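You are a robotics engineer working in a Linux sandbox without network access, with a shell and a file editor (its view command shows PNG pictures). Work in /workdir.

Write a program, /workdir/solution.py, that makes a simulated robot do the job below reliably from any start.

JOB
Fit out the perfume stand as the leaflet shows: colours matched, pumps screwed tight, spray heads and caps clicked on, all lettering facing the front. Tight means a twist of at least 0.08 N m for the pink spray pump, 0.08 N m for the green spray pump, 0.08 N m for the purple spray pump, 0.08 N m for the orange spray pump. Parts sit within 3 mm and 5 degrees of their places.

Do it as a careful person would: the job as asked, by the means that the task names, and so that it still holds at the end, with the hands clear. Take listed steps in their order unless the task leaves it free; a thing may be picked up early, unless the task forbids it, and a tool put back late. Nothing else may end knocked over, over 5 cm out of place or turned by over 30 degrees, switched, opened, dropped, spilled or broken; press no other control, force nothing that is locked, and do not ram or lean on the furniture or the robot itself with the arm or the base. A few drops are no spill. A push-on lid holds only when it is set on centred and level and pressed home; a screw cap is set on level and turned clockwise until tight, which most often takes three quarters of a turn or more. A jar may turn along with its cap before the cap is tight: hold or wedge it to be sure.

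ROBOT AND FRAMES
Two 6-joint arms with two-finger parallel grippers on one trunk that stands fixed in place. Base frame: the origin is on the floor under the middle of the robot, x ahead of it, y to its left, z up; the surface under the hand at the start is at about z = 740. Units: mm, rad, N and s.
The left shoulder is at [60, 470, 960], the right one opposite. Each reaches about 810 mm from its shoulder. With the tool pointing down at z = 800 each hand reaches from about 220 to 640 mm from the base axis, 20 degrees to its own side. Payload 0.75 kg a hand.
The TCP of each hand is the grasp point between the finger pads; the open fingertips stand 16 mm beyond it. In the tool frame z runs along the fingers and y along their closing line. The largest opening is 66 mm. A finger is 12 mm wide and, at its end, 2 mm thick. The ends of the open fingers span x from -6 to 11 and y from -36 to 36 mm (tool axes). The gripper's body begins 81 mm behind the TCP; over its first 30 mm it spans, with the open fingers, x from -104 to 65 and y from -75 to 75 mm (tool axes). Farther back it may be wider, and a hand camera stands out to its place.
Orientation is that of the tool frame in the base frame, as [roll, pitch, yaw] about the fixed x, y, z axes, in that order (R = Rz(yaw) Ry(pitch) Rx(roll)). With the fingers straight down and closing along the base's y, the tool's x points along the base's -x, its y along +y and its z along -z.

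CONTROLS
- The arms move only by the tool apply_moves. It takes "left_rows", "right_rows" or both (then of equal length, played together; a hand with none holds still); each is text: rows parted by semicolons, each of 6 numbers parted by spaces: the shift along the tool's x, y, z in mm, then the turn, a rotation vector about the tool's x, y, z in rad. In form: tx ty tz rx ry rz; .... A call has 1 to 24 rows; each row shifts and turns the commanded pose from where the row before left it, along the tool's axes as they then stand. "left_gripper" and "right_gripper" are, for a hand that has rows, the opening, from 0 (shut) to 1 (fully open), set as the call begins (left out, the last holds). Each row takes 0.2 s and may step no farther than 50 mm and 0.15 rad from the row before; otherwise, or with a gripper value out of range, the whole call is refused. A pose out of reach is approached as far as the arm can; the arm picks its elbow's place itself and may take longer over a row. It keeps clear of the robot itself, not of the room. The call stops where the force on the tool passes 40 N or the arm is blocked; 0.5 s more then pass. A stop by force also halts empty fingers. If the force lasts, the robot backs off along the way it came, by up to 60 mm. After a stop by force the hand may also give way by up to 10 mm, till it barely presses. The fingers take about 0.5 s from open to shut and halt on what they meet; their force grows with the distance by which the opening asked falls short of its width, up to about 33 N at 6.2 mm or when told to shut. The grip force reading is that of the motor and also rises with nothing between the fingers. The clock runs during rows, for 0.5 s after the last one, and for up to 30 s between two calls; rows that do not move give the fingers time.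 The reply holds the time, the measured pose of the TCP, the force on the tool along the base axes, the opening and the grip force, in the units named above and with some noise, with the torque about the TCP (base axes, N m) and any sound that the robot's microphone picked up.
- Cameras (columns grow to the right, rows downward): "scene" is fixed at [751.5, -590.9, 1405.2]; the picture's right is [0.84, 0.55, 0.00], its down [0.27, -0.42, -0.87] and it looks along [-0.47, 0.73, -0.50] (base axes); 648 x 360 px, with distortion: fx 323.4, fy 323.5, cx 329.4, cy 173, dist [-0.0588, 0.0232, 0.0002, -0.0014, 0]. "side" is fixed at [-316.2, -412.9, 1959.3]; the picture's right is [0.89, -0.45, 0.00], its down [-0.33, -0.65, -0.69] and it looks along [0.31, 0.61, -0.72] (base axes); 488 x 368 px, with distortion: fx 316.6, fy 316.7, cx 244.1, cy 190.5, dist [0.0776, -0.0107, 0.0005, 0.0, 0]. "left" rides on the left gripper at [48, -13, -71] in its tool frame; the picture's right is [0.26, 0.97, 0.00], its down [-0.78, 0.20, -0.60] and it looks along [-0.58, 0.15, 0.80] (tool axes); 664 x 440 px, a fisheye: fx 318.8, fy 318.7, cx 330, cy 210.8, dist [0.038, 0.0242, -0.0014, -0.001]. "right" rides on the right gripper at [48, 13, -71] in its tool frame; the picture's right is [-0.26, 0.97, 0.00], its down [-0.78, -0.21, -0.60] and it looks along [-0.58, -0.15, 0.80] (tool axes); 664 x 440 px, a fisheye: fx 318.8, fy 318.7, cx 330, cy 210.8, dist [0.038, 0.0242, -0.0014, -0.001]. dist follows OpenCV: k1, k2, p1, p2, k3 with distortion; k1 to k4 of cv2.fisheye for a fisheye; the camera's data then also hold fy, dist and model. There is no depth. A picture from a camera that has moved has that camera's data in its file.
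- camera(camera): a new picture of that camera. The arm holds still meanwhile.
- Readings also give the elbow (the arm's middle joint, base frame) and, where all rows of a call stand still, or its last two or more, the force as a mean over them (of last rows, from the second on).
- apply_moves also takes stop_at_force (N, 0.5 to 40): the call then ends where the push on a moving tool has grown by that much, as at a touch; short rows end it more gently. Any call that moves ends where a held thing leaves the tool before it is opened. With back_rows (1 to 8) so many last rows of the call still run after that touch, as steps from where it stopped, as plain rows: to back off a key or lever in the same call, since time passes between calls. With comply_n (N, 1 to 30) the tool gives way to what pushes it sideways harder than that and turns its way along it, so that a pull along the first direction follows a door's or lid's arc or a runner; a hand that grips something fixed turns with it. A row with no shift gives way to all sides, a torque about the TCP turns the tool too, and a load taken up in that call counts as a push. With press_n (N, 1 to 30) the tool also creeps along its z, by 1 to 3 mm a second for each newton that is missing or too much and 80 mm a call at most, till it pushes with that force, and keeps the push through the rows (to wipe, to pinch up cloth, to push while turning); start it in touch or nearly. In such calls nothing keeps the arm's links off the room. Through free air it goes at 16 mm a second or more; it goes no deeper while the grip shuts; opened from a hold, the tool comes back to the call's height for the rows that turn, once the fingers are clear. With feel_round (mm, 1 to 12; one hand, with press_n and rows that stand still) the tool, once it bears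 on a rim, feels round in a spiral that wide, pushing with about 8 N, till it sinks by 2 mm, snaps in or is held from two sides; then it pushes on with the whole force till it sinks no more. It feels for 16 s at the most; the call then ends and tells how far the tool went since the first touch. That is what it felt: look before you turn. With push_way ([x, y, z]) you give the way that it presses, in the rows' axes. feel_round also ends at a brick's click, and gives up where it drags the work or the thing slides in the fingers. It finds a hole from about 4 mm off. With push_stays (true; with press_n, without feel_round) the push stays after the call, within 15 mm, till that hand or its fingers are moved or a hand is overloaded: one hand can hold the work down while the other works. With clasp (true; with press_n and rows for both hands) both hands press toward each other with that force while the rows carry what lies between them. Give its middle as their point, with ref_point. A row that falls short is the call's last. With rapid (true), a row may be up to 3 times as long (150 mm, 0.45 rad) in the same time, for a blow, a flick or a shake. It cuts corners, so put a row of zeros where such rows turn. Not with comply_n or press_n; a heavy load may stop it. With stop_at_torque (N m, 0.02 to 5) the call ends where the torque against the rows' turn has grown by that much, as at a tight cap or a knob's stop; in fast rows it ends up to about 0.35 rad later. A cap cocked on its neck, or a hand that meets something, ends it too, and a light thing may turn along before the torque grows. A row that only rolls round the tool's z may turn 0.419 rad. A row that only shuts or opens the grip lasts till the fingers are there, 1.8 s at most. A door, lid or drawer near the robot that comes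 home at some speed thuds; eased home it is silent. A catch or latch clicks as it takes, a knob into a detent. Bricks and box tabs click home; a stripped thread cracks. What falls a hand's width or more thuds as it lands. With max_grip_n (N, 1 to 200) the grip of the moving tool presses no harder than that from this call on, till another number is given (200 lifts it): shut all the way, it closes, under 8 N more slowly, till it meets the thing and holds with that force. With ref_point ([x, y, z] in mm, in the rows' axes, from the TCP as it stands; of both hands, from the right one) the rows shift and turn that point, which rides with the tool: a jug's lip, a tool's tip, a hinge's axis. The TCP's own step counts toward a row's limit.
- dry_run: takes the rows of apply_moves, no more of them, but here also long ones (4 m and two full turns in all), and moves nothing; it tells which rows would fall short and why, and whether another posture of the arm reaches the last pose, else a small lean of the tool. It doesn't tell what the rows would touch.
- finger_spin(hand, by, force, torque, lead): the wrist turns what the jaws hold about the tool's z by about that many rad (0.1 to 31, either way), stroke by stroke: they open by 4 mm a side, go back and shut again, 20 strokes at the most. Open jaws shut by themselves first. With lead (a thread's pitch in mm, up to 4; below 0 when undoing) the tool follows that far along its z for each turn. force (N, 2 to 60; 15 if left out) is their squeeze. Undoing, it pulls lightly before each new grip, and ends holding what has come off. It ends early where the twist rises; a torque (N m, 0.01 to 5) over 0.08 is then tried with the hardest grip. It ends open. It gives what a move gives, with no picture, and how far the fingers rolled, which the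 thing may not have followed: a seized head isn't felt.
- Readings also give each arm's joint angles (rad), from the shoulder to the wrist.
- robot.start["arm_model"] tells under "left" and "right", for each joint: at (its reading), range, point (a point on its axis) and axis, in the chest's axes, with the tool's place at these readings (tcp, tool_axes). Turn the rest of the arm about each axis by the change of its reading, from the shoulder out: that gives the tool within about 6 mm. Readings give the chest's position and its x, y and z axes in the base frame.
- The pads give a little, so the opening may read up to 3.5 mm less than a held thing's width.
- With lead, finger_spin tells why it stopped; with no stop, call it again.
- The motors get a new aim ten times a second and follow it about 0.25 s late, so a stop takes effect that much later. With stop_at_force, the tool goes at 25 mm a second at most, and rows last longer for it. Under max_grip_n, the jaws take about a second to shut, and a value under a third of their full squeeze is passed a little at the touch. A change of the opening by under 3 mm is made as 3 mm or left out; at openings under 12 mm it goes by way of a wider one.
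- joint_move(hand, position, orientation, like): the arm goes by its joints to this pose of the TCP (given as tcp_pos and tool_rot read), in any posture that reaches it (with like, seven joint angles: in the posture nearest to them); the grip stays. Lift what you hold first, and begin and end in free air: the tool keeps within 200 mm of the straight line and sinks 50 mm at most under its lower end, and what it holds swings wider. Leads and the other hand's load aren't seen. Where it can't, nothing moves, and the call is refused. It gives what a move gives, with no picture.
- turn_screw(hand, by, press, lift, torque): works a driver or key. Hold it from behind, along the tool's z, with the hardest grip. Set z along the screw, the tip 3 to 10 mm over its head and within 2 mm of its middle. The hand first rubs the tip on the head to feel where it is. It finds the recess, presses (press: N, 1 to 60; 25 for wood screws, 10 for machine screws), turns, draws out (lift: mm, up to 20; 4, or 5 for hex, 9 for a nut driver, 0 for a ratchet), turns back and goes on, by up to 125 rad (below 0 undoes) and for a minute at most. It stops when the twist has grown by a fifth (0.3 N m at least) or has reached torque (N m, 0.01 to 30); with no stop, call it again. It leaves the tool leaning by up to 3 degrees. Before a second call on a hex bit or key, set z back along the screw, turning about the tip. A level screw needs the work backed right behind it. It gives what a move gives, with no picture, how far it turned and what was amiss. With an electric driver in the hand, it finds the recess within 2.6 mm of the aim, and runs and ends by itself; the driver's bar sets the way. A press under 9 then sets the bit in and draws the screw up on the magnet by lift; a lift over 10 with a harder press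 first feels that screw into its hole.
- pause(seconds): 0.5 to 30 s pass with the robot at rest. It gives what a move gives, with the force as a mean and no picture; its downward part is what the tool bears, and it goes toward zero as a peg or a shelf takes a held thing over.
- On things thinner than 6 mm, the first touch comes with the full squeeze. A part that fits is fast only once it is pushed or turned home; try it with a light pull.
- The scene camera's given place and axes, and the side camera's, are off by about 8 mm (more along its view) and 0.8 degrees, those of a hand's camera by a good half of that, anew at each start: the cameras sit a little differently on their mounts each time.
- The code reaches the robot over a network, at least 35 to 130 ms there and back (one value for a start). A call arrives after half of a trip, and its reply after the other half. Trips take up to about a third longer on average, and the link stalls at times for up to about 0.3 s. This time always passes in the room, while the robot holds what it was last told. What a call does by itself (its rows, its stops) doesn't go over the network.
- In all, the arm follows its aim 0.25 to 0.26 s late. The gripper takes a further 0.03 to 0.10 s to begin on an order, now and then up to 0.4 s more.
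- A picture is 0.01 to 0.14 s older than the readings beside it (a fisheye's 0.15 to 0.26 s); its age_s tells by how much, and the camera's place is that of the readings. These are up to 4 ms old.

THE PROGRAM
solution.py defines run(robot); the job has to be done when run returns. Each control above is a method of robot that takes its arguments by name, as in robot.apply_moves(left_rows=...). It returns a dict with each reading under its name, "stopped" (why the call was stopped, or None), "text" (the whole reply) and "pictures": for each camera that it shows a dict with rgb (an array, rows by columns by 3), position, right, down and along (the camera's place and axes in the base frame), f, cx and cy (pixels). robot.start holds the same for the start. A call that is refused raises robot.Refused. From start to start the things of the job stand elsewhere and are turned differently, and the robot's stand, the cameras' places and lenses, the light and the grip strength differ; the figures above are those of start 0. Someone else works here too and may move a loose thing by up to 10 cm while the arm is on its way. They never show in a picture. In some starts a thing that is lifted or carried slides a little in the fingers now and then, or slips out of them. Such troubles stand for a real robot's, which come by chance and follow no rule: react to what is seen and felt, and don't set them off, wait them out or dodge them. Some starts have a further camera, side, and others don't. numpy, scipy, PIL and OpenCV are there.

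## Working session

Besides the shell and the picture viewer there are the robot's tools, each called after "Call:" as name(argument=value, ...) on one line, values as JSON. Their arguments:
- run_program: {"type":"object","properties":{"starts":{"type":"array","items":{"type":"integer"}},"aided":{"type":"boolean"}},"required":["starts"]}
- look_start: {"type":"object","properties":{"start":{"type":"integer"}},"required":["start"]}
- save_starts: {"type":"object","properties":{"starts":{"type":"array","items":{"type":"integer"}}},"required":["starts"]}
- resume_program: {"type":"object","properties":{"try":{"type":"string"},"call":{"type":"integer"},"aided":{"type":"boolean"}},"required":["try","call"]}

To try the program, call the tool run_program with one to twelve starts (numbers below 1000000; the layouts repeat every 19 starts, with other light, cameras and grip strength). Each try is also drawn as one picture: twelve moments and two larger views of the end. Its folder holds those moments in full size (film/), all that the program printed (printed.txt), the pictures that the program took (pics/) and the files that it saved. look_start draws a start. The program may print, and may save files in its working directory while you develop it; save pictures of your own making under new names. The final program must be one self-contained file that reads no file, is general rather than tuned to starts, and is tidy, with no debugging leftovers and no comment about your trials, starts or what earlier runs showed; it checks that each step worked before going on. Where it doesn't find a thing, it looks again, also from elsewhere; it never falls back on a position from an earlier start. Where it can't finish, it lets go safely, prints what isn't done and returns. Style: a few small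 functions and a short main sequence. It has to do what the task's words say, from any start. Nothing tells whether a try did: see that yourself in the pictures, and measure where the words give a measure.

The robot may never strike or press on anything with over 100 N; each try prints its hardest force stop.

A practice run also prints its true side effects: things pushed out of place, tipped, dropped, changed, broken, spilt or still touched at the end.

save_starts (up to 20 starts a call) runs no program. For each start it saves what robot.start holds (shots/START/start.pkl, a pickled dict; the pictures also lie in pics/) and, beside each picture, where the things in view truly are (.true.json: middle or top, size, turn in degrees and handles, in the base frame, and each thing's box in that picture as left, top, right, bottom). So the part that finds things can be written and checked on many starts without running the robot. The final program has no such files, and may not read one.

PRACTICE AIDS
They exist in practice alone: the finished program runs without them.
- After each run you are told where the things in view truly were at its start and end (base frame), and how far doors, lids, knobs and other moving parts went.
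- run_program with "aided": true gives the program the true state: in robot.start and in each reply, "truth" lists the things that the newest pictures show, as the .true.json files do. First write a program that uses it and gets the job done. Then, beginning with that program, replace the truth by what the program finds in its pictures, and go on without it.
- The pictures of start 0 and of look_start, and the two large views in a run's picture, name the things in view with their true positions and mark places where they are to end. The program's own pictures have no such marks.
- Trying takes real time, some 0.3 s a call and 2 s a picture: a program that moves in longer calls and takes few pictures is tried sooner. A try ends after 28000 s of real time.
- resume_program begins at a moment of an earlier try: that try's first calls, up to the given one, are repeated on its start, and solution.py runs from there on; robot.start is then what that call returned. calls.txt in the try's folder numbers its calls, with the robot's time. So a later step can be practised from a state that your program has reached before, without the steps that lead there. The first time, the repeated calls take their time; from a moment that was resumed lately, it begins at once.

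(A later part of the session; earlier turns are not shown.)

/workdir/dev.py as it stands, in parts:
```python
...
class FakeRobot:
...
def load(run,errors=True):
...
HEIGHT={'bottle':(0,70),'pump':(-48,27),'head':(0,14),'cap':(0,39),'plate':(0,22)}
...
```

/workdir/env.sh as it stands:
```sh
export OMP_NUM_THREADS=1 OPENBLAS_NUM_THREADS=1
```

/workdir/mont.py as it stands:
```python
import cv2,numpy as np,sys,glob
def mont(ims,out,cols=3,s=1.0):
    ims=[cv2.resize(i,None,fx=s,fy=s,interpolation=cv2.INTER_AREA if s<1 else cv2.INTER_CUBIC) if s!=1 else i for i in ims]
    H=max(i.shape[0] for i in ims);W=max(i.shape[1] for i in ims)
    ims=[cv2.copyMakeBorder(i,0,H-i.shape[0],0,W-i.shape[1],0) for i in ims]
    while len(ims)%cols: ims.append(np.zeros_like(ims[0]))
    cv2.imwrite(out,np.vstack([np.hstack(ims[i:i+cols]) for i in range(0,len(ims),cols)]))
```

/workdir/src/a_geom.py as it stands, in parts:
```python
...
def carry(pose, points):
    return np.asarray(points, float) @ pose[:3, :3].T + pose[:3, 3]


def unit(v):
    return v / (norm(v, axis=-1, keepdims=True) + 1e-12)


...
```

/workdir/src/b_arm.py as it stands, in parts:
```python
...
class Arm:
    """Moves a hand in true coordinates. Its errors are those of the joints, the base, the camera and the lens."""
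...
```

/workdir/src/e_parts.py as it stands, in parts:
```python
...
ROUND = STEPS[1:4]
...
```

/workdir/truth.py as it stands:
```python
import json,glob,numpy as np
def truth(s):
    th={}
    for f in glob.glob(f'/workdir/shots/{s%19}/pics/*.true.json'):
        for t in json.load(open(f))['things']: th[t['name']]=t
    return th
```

```bash
cd /workdir && cat src/a_geom.py src/b_arm.py src/g_plan.py
```

```text
"""Fits out the perfume stand: bottles, pumps, spray heads, caps and the name plate."""
import collections
import copy
import itertools

import cv2
import numpy as np
from scipy.spatial import ConvexHull, cKDTree
from scipy.spatial.transform import Rotation

inv, norm, rad = np.linalg.inv, np.linalg.norm, np.radians
X, Y, Z = np.eye(3)


# ---------------------------------------------------------------- geometry

def frame(turn=(0, 0, 0), at=(0, 0, 0)):
    """A 4 x 4 pose from a rotation (vector or matrix) and a position."""
    turn, pose = np.asarray(turn, float), np.eye(4)
    pose[:3, :3] = turn if turn.ndim == 2 else cv2.Rodrigues(turn)[0]
    pose[:3, 3] = at
    return pose


def shift(x=0, y=0, z=0):
    return frame(at=(x, y, z))


def turn_of(pose):
    return Rotation.from_matrix(pose[:3, :3]).as_rotvec()


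def carry(pose, points):
    return np.asarray(points, float) @ pose[:3, :3].T + pose[:3, 3]


def unit(v):
    return v / (norm(v, axis=-1, keepdims=True) + 1e-12)


def wrap(angle):
    return (angle + np.pi) % (2 * np.pi) - np.pi


def yaw_of(pose):
    return np.arctan2(pose[1, 0], pose[0, 0])


def between(a, b, share):
    """The pose that lies this share of the way from a to b."""
    pose = a @ frame(share * turn_of(inv(a) @ b))
    pose[:3, 3] = a[:3, 3] + share * (b[:3, 3] - a[:3, 3])
    return pose


# ---------------------------------------------------------------- arm kinematics

UPPER, CRANK, FOREARM, HAND = 300.0, 59.55, 300.0, 199.8
LOWEST = np.array([-2.9, -1.7, 0.42, -2.9, 0.2, -2.95])
HIGHEST = np.array([2.9, 1.17, 3.0, 2.9, 2.12, 2.95])


def forward(shoulder, q):
    return (frame(q[0] * Z, shoulder) @ frame(q[1] * Y) @ frame(q[2] * Y, (CRANK, 0, UPPER))
            @ frame(q[3] * Z) @ frame(q[4] * Y, (0, 0, FOREARM)) @ frame(q[5] * Z) @ shift(z=HAND))


def inverse(shoulder, poses):
    """Joint angles (elbow up, wrist bent down) for one or many tool poses. Out of reach, the arm is straight."""
    axes = poses[..., :3, :3]
    x, y, z = np.moveaxis(poses[..., :3, 3] - HAND * axes[..., 2] - shoulder, -1, 0)
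    out, link, crank = np.hypot(x, y), np.hypot(UPPER, CRANK), np.arctan2(CRANK, UPPER)
    bend = np.arccos(np.clip((out ** 2 + z ** 2 - link ** 2 - FOREARM ** 2) / (2 * link * FOREARM), -1, 1))
    waist = np.arctan2(y, x)
    lean = np.arctan2(out, z) - np.arctan2(FOREARM * np.sin(bend), link + FOREARM * np.cos(bend))
    cw, sw, cp, sp = np.cos(waist), np.sin(waist), np.cos(lean + bend), np.sin(lean + bend)
    forearm = np.stack([np.stack([cw * cp, sw * cp, -sp], -1), np.stack([-sw, cw, 0 * cw], -1),
                        np.stack([cw * sp, sw * sp, cp], -1)], -2)
    w = forearm @ axes
    return np.stack([waist, lean - crank, bend + crank, np.arctan2(w[..., 1, 2], w[..., 0, 2]),
                     np.arccos(np.clip(w[..., 2, 2], -1, 1)), np.arctan2(w[..., 2, 1], -w[..., 2, 0])], -1)


# ---------------------------------------------------------------- one arm

OPEN = 66.0
FRICTION = np.array([2.1, 18.5, 6.6, 4.0, 3.6, 3.0]) / 1000
STIFFNESS = np.array([43, 265, 227, 78, 37, 10.4]) * 1000
STILL = '0 0 0 0 0 0'


class Trouble(Exception):
    """A step did not work out."""


class NoWay(Trouble):
    """No free path was found, and nothing has moved."""


class Blocked(Trouble):
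    """The hand was kept from a place."""


def within_limits(q, margin=0.0):
    return ((q > LOWEST + margin) & (q < HIGHEST - margin)).all(-1)


def read_pose(reply, side):
    return frame(Rotation.from_euler('xyz', reply[side + '_tool_rot']).as_matrix(), reply[side + '_tcp_pos'])


def joint_path(stops):
    """Joint angles, one set for each row, that lead through the stops."""
    path = []
    for start, end in zip(stops, stops[1:]):
        count = int(np.ceil(max(abs(end - start) / [0.07, 0.06, 0.08, 0.12, 0.12, 0.13]) - 1e-6))
        path += [start + (end - start) * (i + 1) / count for i in range(count)]
    return np.array(path or stops[-1:])


class Arm:
    """Moves a hand in true coordinates. Its errors are those of the joints, the base, the camera and the lens."""

    def __init__(self, robot, side):
        start = robot.start
        self.robot, self.side, self.sign = robot, side, 1 if side == 'left' else -1
        self.shoulder = np.add(start['chest position'], start['arm_model'][side]['point'][1])
        picture = start['pictures'][side]
        axes = Rotation.from_matrix(np.column_stack([picture[k] for k in ('right', 'down', 'along')]))
        self.drawn_mount = inv(read_pose(start, side)) @ frame(axes.as_matrix(), picture['position'])
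        self.errors, self.white, self.snaps = np.zeros(16), np.ones(3), 0
        self.read(start)
        self.aim = self.joints

    def read(self, reply):
        self.reply, self.snaps = reply, self.snaps + ('snap' in reply['text'].partition('heard')[2])
        self.joints = inverse(self.shoulder, read_pose(reply, self.side))
        self.opening = reply[self.side + '_opening']

    def tool(self, joints=None, errors=None):
        errors = self.errors if errors is None else errors
        return forward(self.shoulder + errors[6:9], (self.joints if joints is None else joints) + errors[:6])

    def mount(self, errors=None):
        errors = self.errors if errors is None else errors
        return self.drawn_mount @ frame(errors[12:15], errors[9:12])

    def solve(self, poses):
        return inverse(self.shoulder + self.errors[6:9], poses) - self.errors[:6]

    def reaches(self, poses, margin=0.0):
        return within_limits(self.solve(poses), margin)

    def lag(self, joints):
        """How far each joint's aim must lead it to overcome friction, and the sag under gravity."""
        spread = (norm(carry(self.tool(joints), -100 * Z)[:2] - self.shoulder[:2]) - 450) / 100
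        shoulder = np.eye(6)[1] * spread / 1000
        return FRICTION + 3.4 * shoulder, -4.5 * shoulder

    def preload(self, joints, force):
        """How far each joint's aim must lead it for the fingertips to push down with this force."""
        heights = [carry(self.tool(joints + 1e-4 * nudge), 10 * Z)[2] for nudge in np.eye(7, 6)]
        return force * (heights[6] - np.array(heights[:6])) / 1e-4 / STIFFNESS

    def play(self, rows, **options):
        for first in range(0, len(rows), 24):
            self.read(self.robot.apply_moves(**{self.side + '_rows': ';'.join(rows[first:first + 24])}, **options))
            if self.reply['stopped']:
                self.aim = self.joints
                raise Blocked('the %s arm was %s' % (self.side, self.reply['stopped']))

    def send(self, aims, rest=0, **options):
        """Sets the joints' aims one after the other, as rows."""
        pose, rows = forward(self.shoulder, self.aim), []
        for self.aim in aims:
            goal = forward(self.shoulder, self.aim)
            count = int(max(norm(goal[:3, 3] - pose[:3, 3]) / 48, norm(turn_of(inv(pose) @ goal)) / 0.145)) + 1
            for left in range(count, 0, -1):
                step = inv(pose) @ between(pose, goal, 1 / left)
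                rows.append(' '.join('%.5f' % v for v in (*step[:3, 3], *turn_of(step))))
                pose = pose @ step
        self.play(rows + [STILL] * rest, **options)

    def outcome(self, aims):
        """Where friction leaves the joints after these aims."""
        joints = self.joints
        for aim in aims:
            band, sag = self.lag(joints)
            joints = np.clip(joints, aim - sag - band, aim - sag + band)
        return joints

    def drive(self, aims, rest=0, **options):
        """Sends aims, and learns from where the joints come to rest how far the true aim has strayed."""
        begin, expected = self.joints, self.outcome(aims)
        self.send(aims, rest, **options)
        band, sag = self.lag(self.joints)
        lead = np.where(abs(self.joints - begin) > 0.002, self.aim - expected, self.aim - self.joints) - sag
        self.aim = self.joints + sag + np.clip(lead, -band, band)

    def lead(self, path):
        """The aims that take the joints along a path against their friction."""
        band, sag = self.lag(self.joints)
        last, slack, aims = self.joints, np.clip((self.aim - self.joints - sag) / band, -1, 1), []
        for q in path:
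            moves = abs(q - last) > 0.0008
            slack, last = np.where(moves, np.sign(q - last), slack), np.where(moves, q, last)
            band, sag = self.lag(q)
            aims.append(last + sag + slack * band)
        return aims

    def follow(self, path, rest=0, **options):
        self.drive(self.lead(path), rest, **options)

    def straight(self, goal, step):
        here = self.tool()
        count = int(max(norm(goal[:3, 3] - here[:3, 3]) / step, norm(turn_of(inv(here) @ goal)) / 0.1)) + 1
        path = self.solve(np.array([between(here, goal, (i + 1) / count) for i in range(count)]))
        if not within_limits(path, -0.06).all():
            raise NoWay('the %s hand cannot reach there' % self.side)
        return path

    def line(self, goal, step=12.0, **options):
        self.follow(self.straight(goal, step), **options)

    def glide(self, point, spot):
        """Lowers a point of the tool to a spot, with rows that do not turn: those are the most exact. Gives the miss."""
        aimed, here = forward(self.shoulder, self.aim), carry(self.tool(), point)
        way, move, aims = np.r_[spot[:2], min(spot[2], here[2] - 0.2)] - here, np.zeros(3), []
        for share in np.linspace(0, 1, int(norm(way) / 4) + 2)[1:]:
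            for _ in range(20):
                aim = inverse(self.shoulder, shift(*move) @ aimed)
                if not within_limits(aim, -0.2):
                    raise NoWay('the %s hand cannot reach there' % self.side)
                move = move + 0.7 * (here + share * way - carry(self.tool(self.outcome(aims + [aim])), point))
            aims.append(aim)
        self.drive(aims)
        note('glide', move, carry(self.tool(), point) - spot)
        return carry(self.tool(), point) - spot

    def descend(self, goal, point, tolerance):
        """Comes down to a pose, square to the closing line and most exactly with one point of the tool. Gives the miss."""
        wrist, square = carry(goal, -HAND * Z) - self.shoulder, Z - goal[2, 1] * goal[:3, 1]
        slant = square / square[2] + 0.12 * np.sign(wrist[2]) * unit(wrist * [1, 1, 0])  # This keeps the elbow turning one way.
        self.line(shift(*17 * slant) @ goal)
        note('lead', carry(self.tool(), point) - carry(goal, point))
        for height in (8, 0, -0.5):
            miss = self.glide(point, carry(goal, point) + height * slant)
            if miss[2] > 7.5 or not height and norm(miss[:2]) < tolerance and miss[2] < 1.5:
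                break
        return miss + height * slant

    def push(self, height, force):
        """Goes straight down towards a height and ends with a downward force. Gives the height that is left."""
        aims = self.lead(self.straight(shift(z=min(height - self.tool()[2, 3], -1)) @ self.tool(), 3))
        self.send(aims + [aims[-1] + self.preload(self.joints, share * force)
                          for share in np.linspace(0, 1, int(force / 4) + 2)[1:]], 1)
        note('push', force, self.tool()[2, 3] - height, self.reply[self.side + '_contact_force'], self.snaps)
        return self.tool()[2, 3] - height

    def roll(self, angle, step, sink=0.0, **options):
        """Turns the last joint alone. Gives the twist that it is left with."""
        count = int(abs(angle) / step) + 1
        self.aim = inverse(self.shoulder, forward(self.shoulder, self.aim) @ frame(angle * Z, sink * Z))
        self.play(['0 0 %.4f 0 0 %.5f' % (sink / count, angle / count)] * count, **options)
        return self.reply[self.side + '_wrist_torque'][2]

    def relax(self):
        """Takes the load off the joints without moving them."""
        self.send(np.linspace(self.aim, self.joints + self.lag(self.joints)[1], 3)[1:])

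    def grip(self, width, rest=3, **options):
        self.send([], rest, **{self.side + '_gripper': min(width / OPEN, 1)}, **options)


# ---------------------------------------------------------------- room to move, and the choice of grasps

CELL, MAP_CORNER, MAP_SIZE = 2.0, np.array([-100, -900]), (550, 900)
BASE_PLATE = block(140, 800, TABLE, 833) + 38 * X
PAD = 2.0
BODY = np.array([(x, y, z) for z, xs, ys in (
    (-60, (30, 48, 66), (-22, 0, 22)), (-81, (-35, -13, 8, 30), np.linspace(-75, 75, 8)), (-84, (-104, -81, -58), (-27, 0, 27)),
    (-111, (-35, 30), (-75, 75)), (-135, (-104, -70), (-27, 27)), (-150, (-45, 0, 45), (-45, 0, 45)), (-200, (-50, 0, 50), (-50, 0, 50)))
    for x in xs for y in ys])

# Where a part is held: height on it, depth beyond the tool point, width, spare room a side, force, and extra cost.
Handle = collections.namedtuple('Handle', 'height depth width spare force cost')
HANDLES = {'bottle': [Handle(46, 7, 32, 6, 25, 0)],
           'pump': [Handle(12, 10, 19.2, 6, 25, 0), Handle(14, 10, 19.2, 6, 25, 0.4)]
           + [Handle(height, 12, 3, 4, 15, 4) for height in (-17, -28, -41, -46)],
           'head': [Handle(8.5, 10, 12.4, 5, 25, 0), Handle(8.5, 13, 12.4, 5, 25, 2)],
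           'cap': [Handle(26, 5, 26, 4, 20, 0)],
           'plate': [Handle(18.5, 12.3, 3, 4, 200, 0)]}
PLATE_ASIDE = 40


def cells(points):
    return (np.asarray(points)[..., :2] - MAP_CORNER) / CELL


def finger_points(opening):
    """Points all over both fingers, in the tool frame."""
    corners = fingers(opening)
    corners[..., 1] = np.clip(corners[..., 1], -opening / 2 - 27, opening / 2 + 27)
    shares = np.array([0, 0.08, 0.17, 0.3, 0.45, 0.65, 0.85])[:, None, None, None]
    sections = np.concatenate([corners[:, 0] + shares * (corners[:, 1] - corners[:, 0]), corners[:, 1:].swapaxes(0, 1)])
    weights = np.array([[(1 - a) * (1 - b), (1 - a) * b, a * (1 - b), a * b] for a in np.linspace(0, 1, 4) for b in (0, 0.5, 1)])
    return (weights @ sections).reshape(-1, 3)


class Room:
    """Height maps of the things on the table, widened by margins."""

    def __init__(self, floor, solids):
        heights = np.full(MAP_SIZE, floor, np.float32)
        for corners in sorted(solids, key=lambda corners: corners[:, 2].max()):
            hull = cv2.convexHull((cells(corners)[:, ::-1] * 8).round().astype(np.int32))
            cv2.fillConvexPoly(heights, hull, float(corners[:, 2].max()), shift=3)
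        self.tight, self.easy, self.wide = (
            cv2.dilate(np.maximum(heights, floor + more), cv2.getStructuringElement(cv2.MORPH_ELLIPSE, (size, size)))
            for size, more in ((3, 0), (7, 0), (15, 15)))
        self.narrow = cv2.erode(heights, cv2.getStructuringElement(cv2.MORPH_ELLIPSE, (3, 3)))

    @staticmethod
    def gap(heights, poses, points):
        """For each pose, how far its points stay above a height map."""
        spots = points @ poses[..., :3, :3].swapaxes(-1, -2) + poses[..., None, :3, 3]
        i, j = np.moveaxis(np.clip(cells(spots) + 0.5, 0, np.subtract(MAP_SIZE, 1)).astype(int), -1, 0)
        return (spots[..., 2] - heights[i, j]).min(-1)

    def headroom(self, poses, opening, load=None, close=False):
        """How far the hand and its load could sink and still travel safely, or at least pass close by."""
        points = np.vstack([finger_points(opening)[::2], BODY] + ([] if load is None else [load]))
        return self.gap(self.easy, poses, points) - 5 if close else self.gap(self.wide, poses, points) - 15


def route(arm, goal, room, opening, load=None):
    """A joint path to a pose that keeps clear of everything, by rising and pulling in at its ends if need be."""
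    ends = np.array([arm.tool(), goal])
    turns = [[q for rise, pull in ((0, 0), (25, 0), (60, 0), (30, 30), (110, 0), (60, 70), (110, 50), (160, 100), (160, 200))
              for q in [arm.solve(shift(*rise * Z + pull * unit((arm.shoulder - end[:3, 3]) * [1, 1, 0])) @ end)]
              if within_limits(q, -0.05) or not rise] for end in ends]
    ways = [np.array([arm.joints, a, b, turns[1][0]]) for a, b in itertools.product(*turns) if within_limits(turns[1][0], -0.05)]
    ways.sort(key=lambda stops: abs(np.diff(stops, axis=0)).max(1).sum())
    for close in (False, True):
        least = min(room.headroom(ends, opening, load, close).min(), 0) - 1
        for path in map(joint_path, ways):
            steps = np.vstack([np.linspace(a, b, 4)[1:] for a, b in zip([arm.joints, *path], path)])
            if all(room.headroom(arm.tool(q), opening, load, close) >= least for q in steps):
                return path
    raise NoWay('the %s hand finds no free way' % arm.side)


def grasps_of(kind, handle):
    """Tool poses in the part's frame, from above and leaning about the closing line, and their extra costs."""
    spins = rad({'bottle': (0, 90, 180, 270), 'plate': (0, 180)}.get(kind, (90, 270)))
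    leans = rad(np.r_[0, np.outer([5, 10, 15, 20, 30, 40, 50, 60, 75, 90, 100, 110, 125], [1, -1]).ravel()])
    grasps = [(frame(spin * Z, (aside, 0, handle.height + 2.5 * abs(np.sin(lean)) * (kind == 'pump')))
               @ frame((np.pi + lean) * Y) @ shift(-PAD, 0, -handle.depth),
               handle.cost + abs(lean) + 2 * lean ** 2 * (kind in ROUND))
              for spin in spins for lean in leans for aside in ((PLATE_ASIDE, -PLATE_ASIDE) if kind == 'plate' else [0])]
    return tuple(map(np.array, zip(*grasps)))


def hand_costs(arms, tools, room, opening, level, lift):
    """For each arm and tool pose, how awkward it is to come down to it. Infinite where that cannot be done."""
    costs = np.full((len(arms), len(tools)), np.inf)
    usable = np.flatnonzero((abs(tools[:, 2, 1]) < 0.66) & (tools[:, 2, 2] < -0.35))
    usable = usable[np.any([arm.reaches(tools[usable], 0.03) for arm in arms], 0)]
    if not len(usable):
        return costs
    tools, tips = tools[usable], finger_points(opening)
    body = room.gap(room.wide, tools, BODY)
    free = (room.gap(room.narrow, tools, tips) > 0.5) & (body > -2) & ((tools[:, 2, :3] @ tips.T).min(1) + tools[:, 2, 3] > level)
    cost = 2 * np.arccos(-tools[:, 2, 2].clip(-1, 1)) + 8 * abs(tools[:, 2, 1]) + np.maximum(8 - body, 0) / 3
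    cost += 1.5 * (room.gap(room.easy, tools, tips) < 0.5) + 10 * (room.gap(room.tight, tools, tips) < 0.5)
    hovers = tools.copy()
    hovers[:, 2, 3] += np.maximum(-room.headroom(tools, opening), lift)
    for row, arm in zip(costs, arms):
        joints = np.array([arm.solve(tools), arm.solve(hovers)])
        margins = np.minimum(joints - LOWEST, HIGHEST - joints).min(0)
        strain = (np.clip(1 - margins / 0.35, 0, 1) ** 2).sum(1) + 0.1 * abs(joints[0, :, 5])
        strain += 2 * np.clip(1.3 - joints[0, :, 2], 0, 1) ** 2
        row[usable] = np.where(free & (margins > 0.03).all(1), cost + 2 * strain, np.inf)
    return costs


def first_leg(costs, start, goal, rests):
    """The hand and grasp (as an index) and the place to carry a part to: the goal, else a rest on the way to it."""
    places, table, here, rest_table = [goal], costs(goal)[None], costs(start), None
    best = np.inf, None, None
    for _ in range(4):
        i, grasp = np.unravel_index(np.argmin(table + here), table.shape)
        if table[i, grasp] + here[grasp] < best[0]:
            best = table[i, grasp] + here[grasp], grasp, places[i]
        if best[0] < 8 or not rests:
            break
        rest_table = np.array([costs(place) for place in rests]) if rest_table is None else rest_table
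        places, table = rests, rest_table + (rest_table + table.min(0)).min(1, keepdims=True) + 4
    note('plan', round(best[0], 1))
    return best[1:]
```

```bash
cd /workdir && cat src/f_find.py; cat t71.py; cat dev.py; cat stat3.py
```

```text
# ---------------------------------------------------------------- finding parts

WORKSPACE = np.array([(170, -560, TABLE + 2), (760, 600, TABLE + 84)])
TRAY_TOP, RACK_TOP, VOXEL = 748.0, 801.0, 4.0


def votes(views, points):
    """For each label and point, in how many pictures the point falls on that label."""
    counts = np.zeros((len(LABEL), len(points)), np.float32)
    for view in views:
        counts[view.labels_at(view.project(points)), np.arange(len(points))] += 1
    return counts


def nearest_views(views, point, count=10):
    """The closest of the pictures that show a point."""
    seeing = [view for view in views if view.labels_at(view.project(point)) != LABEL['hidden']]
    return sorted(seeing, key=lambda view: norm(view.eye[:3, 3] - point))[:count]


def outside(solids, points):
    """How far points lie outside the nearest of some convex solids."""
    faces = [ConvexHull(corners).equations for corners in solids]
    return np.min([(points @ face[:, :3].T + face[:, 3]).max(1) for face in faces], 0, initial=99)


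def voxels(low, high, step):
    return np.stack(np.meshgrid(*[np.arange(a, b, step) for a, b in zip(low, high)]), -1).reshape(-1, 3)


def trust_for(colour):
    """How much each label says about a colour. Glare and other colours may merely hide it."""
    return np.array([{colour: 1, 'wood': 1, 'grey': 1, 'hidden': 0}.get(name, 0.4) for name in LABEL])


def coloured(counts, colour):
    return counts[LABEL[colour]] > 0.45 * trust_for(colour) @ counts + 0.6


def clumps(points, radius, count):
    """The middles of the largest heaps of points, seen from above."""
    middles = []
    while len(points) > 2 and len(middles) < count:
        tree = cKDTree(points[:, :2])
        near, far = (tree.query_ball_point(points[:, :2], r, return_length=True) for r in (radius, 2 * radius))
        densest = points[np.argmax(near - 0.3 * far)]
        heap = norm(points[:, :2] - densest[:2], axis=1) < 1.3 * radius
        middles.append(points[heap].mean(0))
        points = points[norm(points[:, :2] - middles[-1][:2], axis=1) > 1.5 * radius]
    return middles


def postures(kind):
    """The ways in which a part may stand or lie, with the heights of its origin, leaving out those that look alike."""
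    standing = {'bottle': range(0, 90, 15), 'plate': range(0, 180, 3)}.get(kind, [0])
    lying = {'pump': range(0, 360, 20), 'plate': []}.get(kind, range(0, 180, 15))
    floors = np.array([TABLE, TRAY_TOP, STAND_TOP])
    tipped = frame(rad(99 if kind == 'pump' else 90) * X)
    radius = -carry(tipped, PIECES[kind][0][0])[:, 2].min()
    return ([(frame(rad(yaw) * Z), [RACK_TOP] if kind == 'pump' else floors) for yaw in standing]
            + [(frame(rad(yaw) * Z) @ tipped, floors + radius) for yaw in lying])


def likeness(views, part, pose, body, moves=np.zeros((1, 3))):
    """For each move of a pose: how much more of the part's colour lies just inside its outline than just outside."""
    total, weight = np.zeros(len(moves)), np.zeros(len(moves))
    colour = np.array([{part.colour: 1, 'glare': 0.4}.get(name, 0) for name in LABEL])
    trust = trust_for(part.colour)
    body, middle = carry(pose, body), carry(pose, body.mean(0))
    for view in views:
        hull = cv2.convexHull(view.project(body).astype(np.float32))[:, 0]
        loop = np.vstack([hull, hull[:1]])
        length = np.r_[0, np.cumsum(norm(np.diff(loop, axis=0), axis=1))]
        rim = np.column_stack([np.interp(np.arange(36) * length[-1] / 36, length, side) for side in loop.T])
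        out = unit(np.roll(rim, -1, 0) - np.roll(rim, 1, 0))[:, ::-1] * [1, -1]
        rim = rim + (view.project(middle + moves) - view.project(middle))[:, None]
        for gap in np.array([1, 1.5]) + np.array([0.1, 0.3]) * cv2.contourArea(hull) / length[-1]:
            inner, outer = view.labels_at(rim - gap * out), view.labels_at(rim + gap * out)
            seen = trust[inner] * (outer != LABEL['hidden'])
            total, weight = total + (seen * (colour[inner] - colour[outer])).sum(1), weight + seen.sum(1)
    return total / (weight + 20)


def guesses(views, part, points):
    """For each heap of coloured points, the pose in which a part looks most like it. The best comes first."""
    found, size = [], np.ptp(part.body, axis=0).max()
    span = np.linspace(-1, 1, 9) * min(4 + size / 5, 16)
    for middle in clumps(points, size / 2, 10):
        near, tries = nearest_views(views, middle, 8), []
        for turn, heights in postures(part.kind):
            pose = shift(*(middle - carry(turn, part.body.mean(0)))[:2], heights[0]) @ turn
            moves = np.array(list(itertools.product(span, span, np.subtract(heights, heights[0]))))
            scores = likeness(near, part, pose, part.body, moves)
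            tries.append((scores.max(), shift(*moves[scores.argmax()]) @ pose))
        found.append(max(tries, key=lambda guess: guess[0]))
    return [pose for _, pose in sorted(found, key=lambda guess: -guess[0])]


def top_faces(part, pose):
    """A bottle's upper face. It keeps its colour in pictures in which the sides mirror the table."""
    heights = part.body @ pose[2, :3].round()
    return [part.body[heights > heights.max() - 2]] if part.kind == 'bottle' else []


def resemblance(views, part, pose):
    """Above 1 where the pictures clearly show a part at a pose."""
    least = 0.27 if part.kind == 'plate' else 0.42
    return max(likeness(views, part, pose, body)[0] for body in [part.body] + top_faces(part, pose)) / least


def slid_lengthwise(views, pose):
    """Moves the name plate to where the yellow of its upper edge ends. Its outline hardly tells that."""
    slides, steps = np.arange(-16, 16.1, 0.5), 0
    for view, end in itertools.product(views, (1, -1)):
        image, free = view.from_above(carry(pose, np.add.outer(slides, (59 * end, 61 * end))[..., None] * X + 22 * Z))
        steps += free.all(1) * np.maximum((image[:, 0] - image[:, 1]) @ [1, 1, -2], 0)
    return pose @ shift(slides[np.argmax(steps - 0.01 * abs(slides))])


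def refine(views, part, pose, reaches=(10, 7, 5, 3, 2, 2)):
    """Fits a part's outline to the pictures. Gives the pose and the number of points that then lie on edges."""
    tilt, pieces = (0.002, part.top) if abs(pose[2, 2]) > 0.99 else (0.08 if part.kind == 'pump' else 0.01, part.pieces)
    models = [pieces] + [[(face, True), pieces[1]] for face in top_faces(part, pose)]
    pose, edges, _ = fit(part_edges(views, part.colour, *models), pose, [tilt, tilt, 0.12, 4, 4, 1.5], reaches,
                         shift(*carry(pose, part.body.mean(0))))
    return slid_lengthwise(views, pose) if part.kind == 'plate' else pose, sum(marks.hits().sum() for marks in edges)


def reversals(part, pose):
    """The poses of a lying part that only its unpainted pieces tell apart."""
    turns = {'bottle': 2, 'pump': 18}.get(part.kind, 1) if pose[2, 2] < 0.5 else 1
    middle = shift(*carry(pose, part.body.mean(0)))
    return [middle @ frame(2 * np.pi * i / turns * Z) @ inv(middle) @ pose for i in range(turns)]


def recognise(views, part, points):
    """Gives a part the pose at which the pictures show it, or None."""
    part.pose = None
    for guess in guesses(views, part, points)[:2]:
        near = nearest_views(views, carry(guess, part.body.mean(0)), 8)
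        pose = max((refine(near[:5], part, pose, (8, 5, 3)) for pose in reversals(part, guess)), key=lambda found: found[1])[0]
        pose = refine(near, part, pose)[0]
        DBG.append((part.name, round(resemblance(near, part, pose), 2), len(near)))
        if resemblance(near, part, pose) > 1:
            part.pose, part.searches = pose, 0
            part.evidence = expectation(part)
            return


def mark_shows(view, part, pose):
    """From -1 to 1: how surely a picture shows a part's mark where this pose has it."""
    points = carry(pose, part.mark.points)
    towards = view.eye[:3, 3] - points.mean(0)
    facing = unit(towards) @ pose[:3, :3] @ part.mark.facing
    pixels = view.project(points)
    labels = view.labels_at(pixels)
    if facing < 0.2 or (labels == LABEL['hidden']).mean() > 0.1:
        return 0
    weight, own = min(facing * part.mark.size * 27 / norm(towards), 1) ** 2, labels == LABEL[part.colour]
    if part.kind == 'bottle':
        label = part.mark.points[:, 2] > 35
        return weight * own[~label].mean() ** 2 * (1 - 2 * own[label].mean())
    light = np.log(sample(view.image, pixels[None])[0].mean(1) + 10)
    plane = np.c_[part.mark.points, np.ones(len(points))]
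    mottling = np.std(light - plane @ np.linalg.lstsq(plane, light, rcond=None)[0])
    DBG.append((part.name, round(facing, 2), round(weight, 2), round(own.mean(), 2), round(mottling, 3)))
    return weight * (own.mean() > 0.35) * np.clip(2 * mottling / part.mark.contrast - 2, -1, 1)


def in_front(view, part, solids):
    """Those solids that may hide a part in a picture."""
    return [solid for solid in solids if norm(solid.mean(0) - view.eye[:3, 3]) < norm(part.middle() - view.eye[:3, 3])]


def turn_right_way(views, part, others):
    """Adds what the pictures tell about a part's mark, and takes the likeliest look-alike pose. Tells if that is another."""
    for view in views:
        clear = view.past(in_front(view, part, others))
        part.evidence += [mark_shows(clear, part, pose) for pose in part.alike()]
    best = np.argmax(part.evidence + 0.01 * (np.arange(part.mark.count) == 0))
    part.pose, part.evidence = part.alike()[best], np.roll(part.evidence, -best)
    return best > 0


def expectation(part):
    """Before a mark is seen: standing parts are likely upright, and a plate likely faces the robot."""
    return np.array([-pose[:3, :3] @ part.mark.facing @ {'plate': X, 'bottle': 0 * X}.get(part.kind, Z) for pose in part.alike()]) / 2


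def find_parts(views, parts, known, low=WORKSPACE[0], high=WORKSPACE[1]):
    """Looks for parts, the largest first. Known are the solids that they cannot be in, by colour."""
    points = voxels(np.maximum(low, WORKSPACE[0]), np.minimum(high, WORKSPACE[1]), VOXEL)
    counts = votes(views, points)
    for colour in {part.colour for part in parts}:
        left, taken = points[coloured(counts, colour)], list(known.get(colour, []))
        left = left[outside(known[None], left) > 3]
        for part in sorted((part for part in parts if part.colour == colour), key=lambda part: -ConvexHull(part.body).volume):
            clear = [view.past(taken) for view in views]
            left = left[coloured(votes(clear, left), colour)]
            recognise(clear, part, left)
            taken += part.solids()


def find_leaflet(views):
    """The leaflet as a flight of solids. Its dark print lies on a plane that leans away from the robot."""
    points = voxels((380, -520, TABLE + 30), (900, 620, TABLE + 290), 6.0)
    seen, dark = np.zeros((2, len(points)))
    for view in views:
        light, pixels = view.image.mean(2), view.project(points)
        ink = light < 0.7 * cv2.morphologyEx(light, cv2.MORPH_CLOSE, np.ones((25, 25)))
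        column, row = np.clip(pixels + 0.5, 0, np.subtract(light.shape[::-1], 1)).astype(int).T
        seen, dark = seen + view.free[row, column], dark + view.free[row, column] * ink[row, column]
    points = points[(dark > 0.7 * seen + 1) & (points[:, 2] > TABLE + 85)]
    planes = [frame(rad(yaw) * Z, TABLE * Z) @ frame(rad(20) * Y) for yaw in range(-30, 31)]
    depths = [np.sort(carry(inv(plane), points)[:, 0]) for plane in planes]
    crowds = np.array([np.searchsorted(d, d + 8) - np.searchsorted(d, d - 8) for d in depths])
    if not crowds.size or crowds.max() < 30:
        return []
    i, j = np.unravel_index(crowds.argmax(), crowds.shape)
    local = carry(inv(planes[i]), points)
    print_on = np.sort(local[abs(local[:, 0] - depths[i][j]) < 8, 1])
    first = np.argmax(np.searchsorted(print_on, print_on + 410) - np.arange(len(print_on)))
    side = print_on[(print_on >= print_on[first]) & (print_on < print_on[first] + 410)]
    foot = frame(yaw_of(planes[i]) * Z) @ shift(depths[i][j] / np.cos(rad(20)), (side[0] + side[-1]) / 2)
    DBG.append((crowds.max(), len(points), side[-1] - side[0]))
    half = 235 - (side[-1] - side[0] - 380) / 2
    return [carry(foot, block(70 - 0.18 * z, half, TABLE, TABLE + z + 15) + (64 + 0.18 * z) * X) for z in range(0, 300, 15)]


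def bare_table(views):
    """Spots with room round them where the pictures show the bare table."""
    grid = level_grid(np.arange(200, 700, 5.0), np.arange(-450, 551, 5.0), TABLE)
    seen, bare = np.zeros((2, *grid.shape[:2]))
    for view in views:
        labels, light = view.labels_at(view.project(grid)), view.from_above(grid)[0].mean(2)
        bare += np.isin(labels, [LABEL['wood'], LABEL['glare']]) & (light > 0.6 * np.percentile(view.image.mean(2), 85))
        seen += labels != LABEL['hidden']
    spare = 5 * cv2.distanceTransform(np.pad(bare > 0.5 * seen + 0.5, 1).astype(np.uint8), cv2.DIST_L2, 5)[1:-1, 1:-1]
    spots = []
    for point in sorted(grid[spare > 28], key=lambda point: abs(point[1])):
        if all(norm(point - other) > 35 + abs(point[1]) / 5 for other in spots):
            spots.append(point)
    return spots
import dev
from show import *
run=sys.argv[1];ids=list(map(int,sys.argv[2:]))
D,arms,views=loadw(run);b=bench_at(D,ids[0]);d=D['views'][ids[0]]
b.held=next((p for p in b.parts.values() if p.name==d['held']),None);b.hold=d['hold']
vs=[views[i] for i in ids]
for v in vs: v.load=[] if b.held is None else [carry(v.arm.tool(v.joints)@b.hold,c) for c,_ in b.held.pieces]
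pose,edges=fit_stand(b,vs,b.stand);print(pose[:3,3]-b.stand[:3,3],share_found(edges))
ims=[]
for v,i in zip(vs,ids):
    for e in edges:
        if e.view.index==i: e.view=v
    ims.append(draw(v,edges,1.2)[::-1,::-1])
cv2.imwrite('v/show.png',np.hstack(ims))
import pickle,glob,json,os,sys,time
from mont import mont
from truth import truth
import traceback
DBG=[]
def note(*a): pass
exec(''.join(open(f).read() for f in sorted(glob.glob('/workdir/src/*.py'))))
np.set_printoptions(precision=2, suppress=True, linewidth=200)
class FakeRobot:
    def __init__(s,start): s.start=start
def startof(s): return pickle.load(open(f'/workdir/shots/{s}/start.pkl','rb'))
def draw(view,edges=(),s=1,gamma=1,mask=False):
    im=(255*(view.image[...,::-1]/255).clip(0,1)**gamma).astype('u1')
    im=cv2.resize(im,None,fx=s,fy=s,interpolation=cv2.INTER_CUBIC)
    if mask:
        c,_=cv2.findContours(cv2.resize(view.free,None,fx=s,fy=s).astype('u1'),cv2.RETR_LIST,cv2.CHAIN_APPROX_NONE);cv2.drawContours(im,c,-1,(255,255,0),1)
    for e in edges:
        if e.view is not view: continue
        for u,hit,fr in zip(e.found-e.offsets[:,None]*e.normals,e.hits(),e.free):
            cv2.circle(im,tuple(np.round((u+.5)*s-.5).astype(int)),1,(0,255,0) if hit else (0,0,255) if fr else (255,0,0),-1)
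    return im
def load(run,errors=True):
    D=pickle.load(open(glob.glob(f'/workdir/runs/{run}/dev.pkl')[0],'rb'))
    arms={h:Arm(FakeRobot(D['start']),h) for h in ('left','right')};views=[]
    if errors and 'errors' in D:
        for a,e in zip(arms.values(),D['errors']): a.errors=e
    for i,v in enumerate(D['views']):
        a=arms[v['side']];a.joints,a.opening=v['joints'],v['opening']
        w=View(a,{**v['picture'],'rgb':cv2.imdecode(v['picture']['rgb'],1)});w.tag=v['tag'];w.index=i;w.truth=v['truth'];views.append(w)
    return D,arms,views
def crop(v,p,mm=55,size=300,im=None,s=1):
    u=v.project(np.array(p,float));r=mm*320/norm(np.array(p)-v.eye[:3,3])
    up=v.project(np.array(p,float)+Z)-u;a=np.arctan2(up[0],-up[1]);k=size/2/r/s;u=(u+.5)*s-.5
    R=k*np.array([[np.cos(a),np.sin(a)],[-np.sin(a),np.cos(a)]])
    return cv2.warpAffine(v.image[...,::-1].clip(0,255).astype('u1') if im is None else im,np.c_[R,size/2-R@u],(size,size),flags=cv2.INTER_CUBIC)
HEIGHT={'bottle':(0,70),'pump':(-48,27),'head':(0,14),'cap':(0,39),'plate':(0,22)}
def true_pose(t):
    k=t['name'].split()[-1];lo,hi=HEIGHT[k]
    return frame(rad(t['yaw'])*Z,t['centre'])@shift(z=-(lo+hi)/2)
def prep(run):
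    D,arms,views=load(run)
    for a in arms.values(): a.white=white_of([v for v in views if v.arm is a and v.tag=='survey'],D['stand'])
    return D,arms,views
def bench_at(D,i):
    b=Bench(FakeRobot(D['start']));d=D['views'][i]
    for a,e,w in zip(b.arms,D['errors'],D['white']): a.errors,a.white=e,w
    for p in b.parts.values(): p.pose,p.fitted=d['poses'][p.name]
    b.stand,b.fixtures,b.bare,b.holes,b.holder,b.floor=d['stand'],D['fixtures'],D['bare'],D['holes'],D['holder'],TABLE
    return b
from dev import *
NAMES={'bottle':'%s perfume bottle','pump':'%s spray pump','head':'%s spray head','cap':'%s perfume cap'}
rows=[]
for f in sorted(sum((glob.glob('runs/%s_*/dev.pkl'%r) for r in sys.argv[1:]),[])):
    D=pickle.load(open(f,'rb'));arms={h:Arm(FakeRobot(D['start']),h) for h in ('left','right')}
    for a,e in zip(arms.values(),D['errors']): a.errors=e
    L=[x for x in D['log'] if x[0]!='DBG'];final=False
    for n,x in enumerate(L):
        if x[3][0]=='TRANSFER': final=x[3][5];name=x[3][1];k=0
        if x[3][0]=='TROUBLE': final=False
        if final and x[3][0]=='hold' and L[n+1][3][0]=='lead' and name.split()[1] in ROUND:
            i=x[2]-1;d=D['views'][i];col,kind=name.split();T=d['truth'];k+=1
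            tn,tb=NAMES[kind]%col,NAMES['bottle']%col
            if tn not in T or tb not in T or T[tn]==D['views'][i-1]['truth'].get(tn): continue
            tool=arms[d['side']].tool(d['joints']);c=carry(tool@d['hold'],(0,0,sum(HEIGHT[kind])/2));b=carry(d['poses'][col+' bottle'][0],(0,0,35))
            err=(c-b)-(np.array(T[tn]['centre'])-T[tb]['centre'])
            y=unit(tool[:3,1]*[1,1,0]);xx=np.cross(y,-Z);lean=np.degrees(np.arctan2(tool[:3,2]@xx,-tool[2,2]))
            rest=[]
            for z in L[n+1:]:
                if z[3][0] in('hold','TRANSFER','SCREW','TROUBLE','plan'): break
                rest.append(z)
            ok=z[3][0] not in ('hold','TROUBLE')
            rows.append((f[5:-8],name,kind,d['side'],k,lean,err@xx,err@y,err[2],ok,T[tn].get('tilt',0),np.degrees(np.arccos((tool@d['hold'])[2,2].clip(-1,1)))))
pickle.dump(rows,open('v/rows3.pkl','wb'))
print(T[tb])
for kind in ROUND:
    for lo,hi in ((-70,-45),(-45,-25),(-25,-8),(-8,8),(8,25),(25,45),(45,70)):
        r=[x for x in rows if x[2]==kind and lo<=x[5]<hi and x[4]==1 and '127' not in x[0]]
        if r: a=np.array([x[6:10] for x in r],float);print(kind,lo,hi,len(r),'mean',a.mean(0),'sd',a.std(0)[:3])
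for x in rows:
    if not x[9] and '127' not in x[0] and x[2]=='cap' and x[4]<3: print(x[0],x[1],x[3],x[4],np.array(x[5:9]),x[10],round(x[11],1))
```

```bash
cd /workdir && . ./env.sh && cp -r src v/src_ctx12a && cat > stat4.py <<'EOF'
from dev import *
NAMES={'bottle':'%s perfume bottle','pump':'%s spray pump','head':'%s spray head','cap':'%s perfume cap'}
rows=[]
for f in sorted(sum((glob.glob('runs/%s_*/dev.pkl'%r) for r in sys.argv[1:]),[])):
    if '127' in f: continue
    D=pickle.load(open(f,'rb'));arms={h:Arm(FakeRobot(D['start']),h) for h in ('left','right')}
    for a,e in zip(arms.values(),D['errors']): a.errors=e
    L=[x for x in D['log'] if x[0]!='DBG'];final=False
    for n,x in enumerate(L):
        if x[3][0]=='TRANSFER': final=x[3][5];name=x[3][1];k=0;i0=x[2]
        if x[3][0]=='TROUBLE': final=False
        if final and x[3][0]=='hold' and L[n+1][3][0]=='lead' and name.split()[1] in ROUND:
            i=x[2]-1;d=D['views'][i];col,kind=name.split();T=d['truth'];k+=1
            tn,tb=NAMES[kind]%col,NAMES['bottle']%col
            if k>1 or tn not in T or tb not in T or T[tn]==D['views'][i-1]['truth'].get(tn): continue
            tool=arms[d['side']].tool(d['joints']);mid=(0,0,sum(HEIGHT[kind])/2);c=carry(tool@d['hold'],mid);b=carry(d['poses'][col+' bottle'][0],(0,0,35))
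            h0=next(v['hold'] for v in D['views'][i0:] if v['held']==name);c0=carry(tool@h0,mid)
            y=unit(tool[:3,1]*[1,1,0]);xx=np.cross(y,-Z);lean=np.degrees(np.arctan2(tool[:3,2]@xx,-tool[2,2]))
            ec,e0,eb=c-T[tn]['centre'],c0-T[tn]['centre'],b-T[tb]['centre']
            rows.append((kind,lean,ec@xx,ec[2],e0@xx,e0[2],eb@xx,eb[2],(ec-eb)@xx,(e0-eb)@xx))
print('hold x,z | grasp-only x,z | stack x,z | rel, rel grasp-only')
for kind in ROUND:
    for lo,hi in ((-70,-45),(-45,-25),(-25,-8),(-8,8),(8,25),(25,45),(45,70)):
        r=[x for x in rows if x[0]==kind and lo<=x[1]<hi]
        if r: a=np.array([x[2:] for x in r],float);print(kind,lo,hi,len(r),'mean',a.mean(0),'sd',a.std(0))
EOF
timeout 500 python stat4.py 022 023
```

```text
hold x,z | grasp-only x,z | stack x,z | rel, rel grasp-only
pump -70 -45 6 mean [-3.85  0.19 -3.97  0.9  -4.82 -0.01  0.96  0.85] sd [3.21 0.57 2.9  1.39 3.24 0.33 0.42 0.39]
pump -45 -25 27 mean [-1.34  0.52 -1.6   0.75 -1.99  0.21  0.64  0.38] sd [3.41 0.75 3.27 0.99 2.97 0.51 1.36 1.56]
pump -25 -8 24 mean [-1.57  0.15 -1.42  0.26 -1.47  0.48 -0.1   0.05] sd [3.02 0.57 3.23 0.53 3.09 0.65 0.64 0.68]
pump -8 8 26 mean [-0.33 -0.44 -0.04  0.49 -0.26  0.86 -0.07  0.22] sd [2.53 0.69 2.53 0.84 2.34 0.53 0.47 0.55]
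pump 45 70 9 mean [-2.05 -0.34 -1.39  0.36 -2.8   0.38  0.75  1.41] sd [2.56 0.59 2.51 1.12 2.37 0.71 0.48 0.76]
head -45 -25 1 mean [3.4  0.63 3.86 0.28 2.15 0.2  1.24 1.71] sd [0. 0. 0. 0. 0. 0. 0. 0.]
head -25 -8 25 mean [ 0.61  0.2   0.69  0.   -0.07  0.78  0.68  0.77] sd [3.53 0.6  3.51 0.7  3.64 0.49 0.59 0.72]
head -8 8 27 mean [0.53 0.07 0.25 0.76 0.2  1.32 0.33 0.04] sd [2.95 0.79 2.98 1.19 2.8  0.54 0.52 0.67]
head 25 45 20 mean [ 1.9   1.89  1.22  0.66  1.22  1.07  0.67 -0.  ] sd [3.62 1.   3.56 1.03 3.34 0.72 0.78 0.98]
cap -70 -45 2 mean [-0.24 -0.32 -0.24 -0.27 -0.61  0.07  0.37  0.36] sd [2.1  0.29 2.23 0.06 2.51 0.04 0.41 0.28]
cap -45 -25 17 mean [-0.51  0.24 -1.25 -0.09 -2.    0.25  1.49  0.75] sd [3.3  0.58 3.16 0.66 3.16 0.65 0.52 0.91]
cap -25 -8 17 mean [ 0.23  0.26 -0.01  0.93 -0.47  0.72  0.7   0.46] sd [3.67 0.84 3.72 1.62 3.84 0.62 0.59 0.61]
cap -8 8 26 mean [1.4  0.23 1.02 0.37 1.02 1.32 0.39 0.  ] sd [2.68 0.69 2.68 1.1  2.7  0.56 0.5  0.45]
cap 25 45 5 mean [ 3.36  1.11  3.53 -0.39  3.34  0.2   0.02  0.19] sd [1.67 0.55 1.22 0.92 1.3  0.23 0.39 0.48]
cap 45 70 3 mean [-2.3   0.59 -1.6   0.01 -2.2   0.69 -0.09  0.6 ] sd [2.23 0.07 2.78 0.69 2.14 0.42 0.34 0.78]
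```

```bash
cd /workdir && . ./env.sh && cat > stat5.py <<'EOF'
from dev import *
import collections
S=collections.defaultdict(list)
for f in sorted(sum((glob.glob('runs/%s_*/dev.pkl'%r) for r in sys.argv[1:]),[])):
    if '127' in f: continue
    D=pickle.load(open(f,'rb'))
    L=[x for x in D['log'] if x[0]!='DBG'];seq=[];name='';snaps={}
    for x in L:
        a=x[3]
        if a[0]=='push': seq.append((a[1],round(a[2],1),a[4]))
        elif seq:
            kind=name.split()[-1]
            if kind in('head','cap') and seq[0][0]==9:
                ok=seq[-1][2]>snaps.get(side,0);S[kind,ok].append((f[5:-8],name,lean,[s[1] for s in seq]))
            snaps[side]=seq[-1][2];seq=[]
        if a[0]=='TRANSFER': name,side,lean=a[1],a[2],int(a[4][1]+.5)
        if a[0]=='SCREW': name,side=a[1],a[2]
for k,v in S.items():
    print(k,len(v))
    if k[1]:
        print('  n pushes',collections.Counter(len(x[3]) for x in v))
        print('  last',np.percentile([x[3][-1] for x in v],[0,10,50,90,100]),'before',np.percentile([y for x in v for y in x[3][:-1]],[0,5,10,50,90,100]))
        for x in v:
            if len(x[3])==3: print('    ',x)
    else:
        for x in v: print('    ',x)
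EOF
timeout 500 python stat5.py 022 023
```

```text
('head', False) 15
     ('022_start100', 'pink head', 40, [np.float64(7.5), np.float64(-4.6), np.float64(-4.3)])
     ('022_start100', 'pink head', 40, [np.float64(2.6), np.float64(1.8), np.float64(-0.2)])
     ('023_start124', 'orange head', 0, [np.float64(3.7), np.float64(1.8), np.float64(-4.6)])
     ('023_start124', 'orange head', 0, [np.float64(-3.7), np.float64(-4.1), np.float64(-4.1)])
     ('023_start124', 'orange head', 0, [np.float64(-4.7), np.float64(-5.3), np.float64(-5.3)])
     ('023_start124', 'orange head', 0, [np.float64(-4.6), np.float64(-4.9), np.float64(-5.1)])
     ('023_start124', 'orange head', 0, [np.float64(-4.2), np.float64(-4.8), np.float64(-4.8)])
     ('023_start130', 'green head', 0, [np.float64(2.3), np.float64(1.8)])
     ('023_start144', 'purple head', 40, [np.float64(5.4), np.float64(-11.6), np.float64(-24.9)])
     ('023_start144', 'purple head', 40, [np.float64(-0.9), np.float64(-3.8), np.float64(-3.8)])
     ('023_start144', 'purple head', 60, [np.float64(8.0)])
     ('023_start144', 'purple head', 60, [np.float64(7.8)])
     ('023_start144', 'purple head', 60, [np.float64(7.8)])
     ('023_start144', 'purple head', 60, [np.float64(8.3)])
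     ('023_start144', 'purple head', 60, [np.float64(7.8)])
('head', True) 85
  n pushes Counter({1: 85})Traceback (most recent call last):
  File "/workdir/stat5.py", line 22, in <module>
    print('  last',np.percentile([x[3][-1] for x in v],[0,10,50,90,100]),'before',np.percentile([y for x in v for y in x[3][:-1]],[0,5,10,50,90,100]))
                                                                                  ~~~~~~~~~~~~~^^^^^^^^^^^^^^^^^^^^^^^^^^^^^^^^^^^^^^^^^^^^^^^^^^^^^^
    return _quantile_unchecked(
        a, q, axis, out, overwrite_input, method, keepdims, weights)
    return _ureduce(a,
                    func=_quantile_ureduce_func,
    ...<5 lines>...
                    overwrite_input=overwrite_input,
                    method=method)
    r = func(a, **kwargs)
    result = _quantile(arr,
                       quantiles=q,
    ...<2 lines>...
                       out=out,
                       weights=wgt)
    slices_having_nans = np.isnan(arr[-1, ...])
                                  ~~~^^^^^^^^^
IndexError: index -1 is out of bounds for axis 0 with size 0
```

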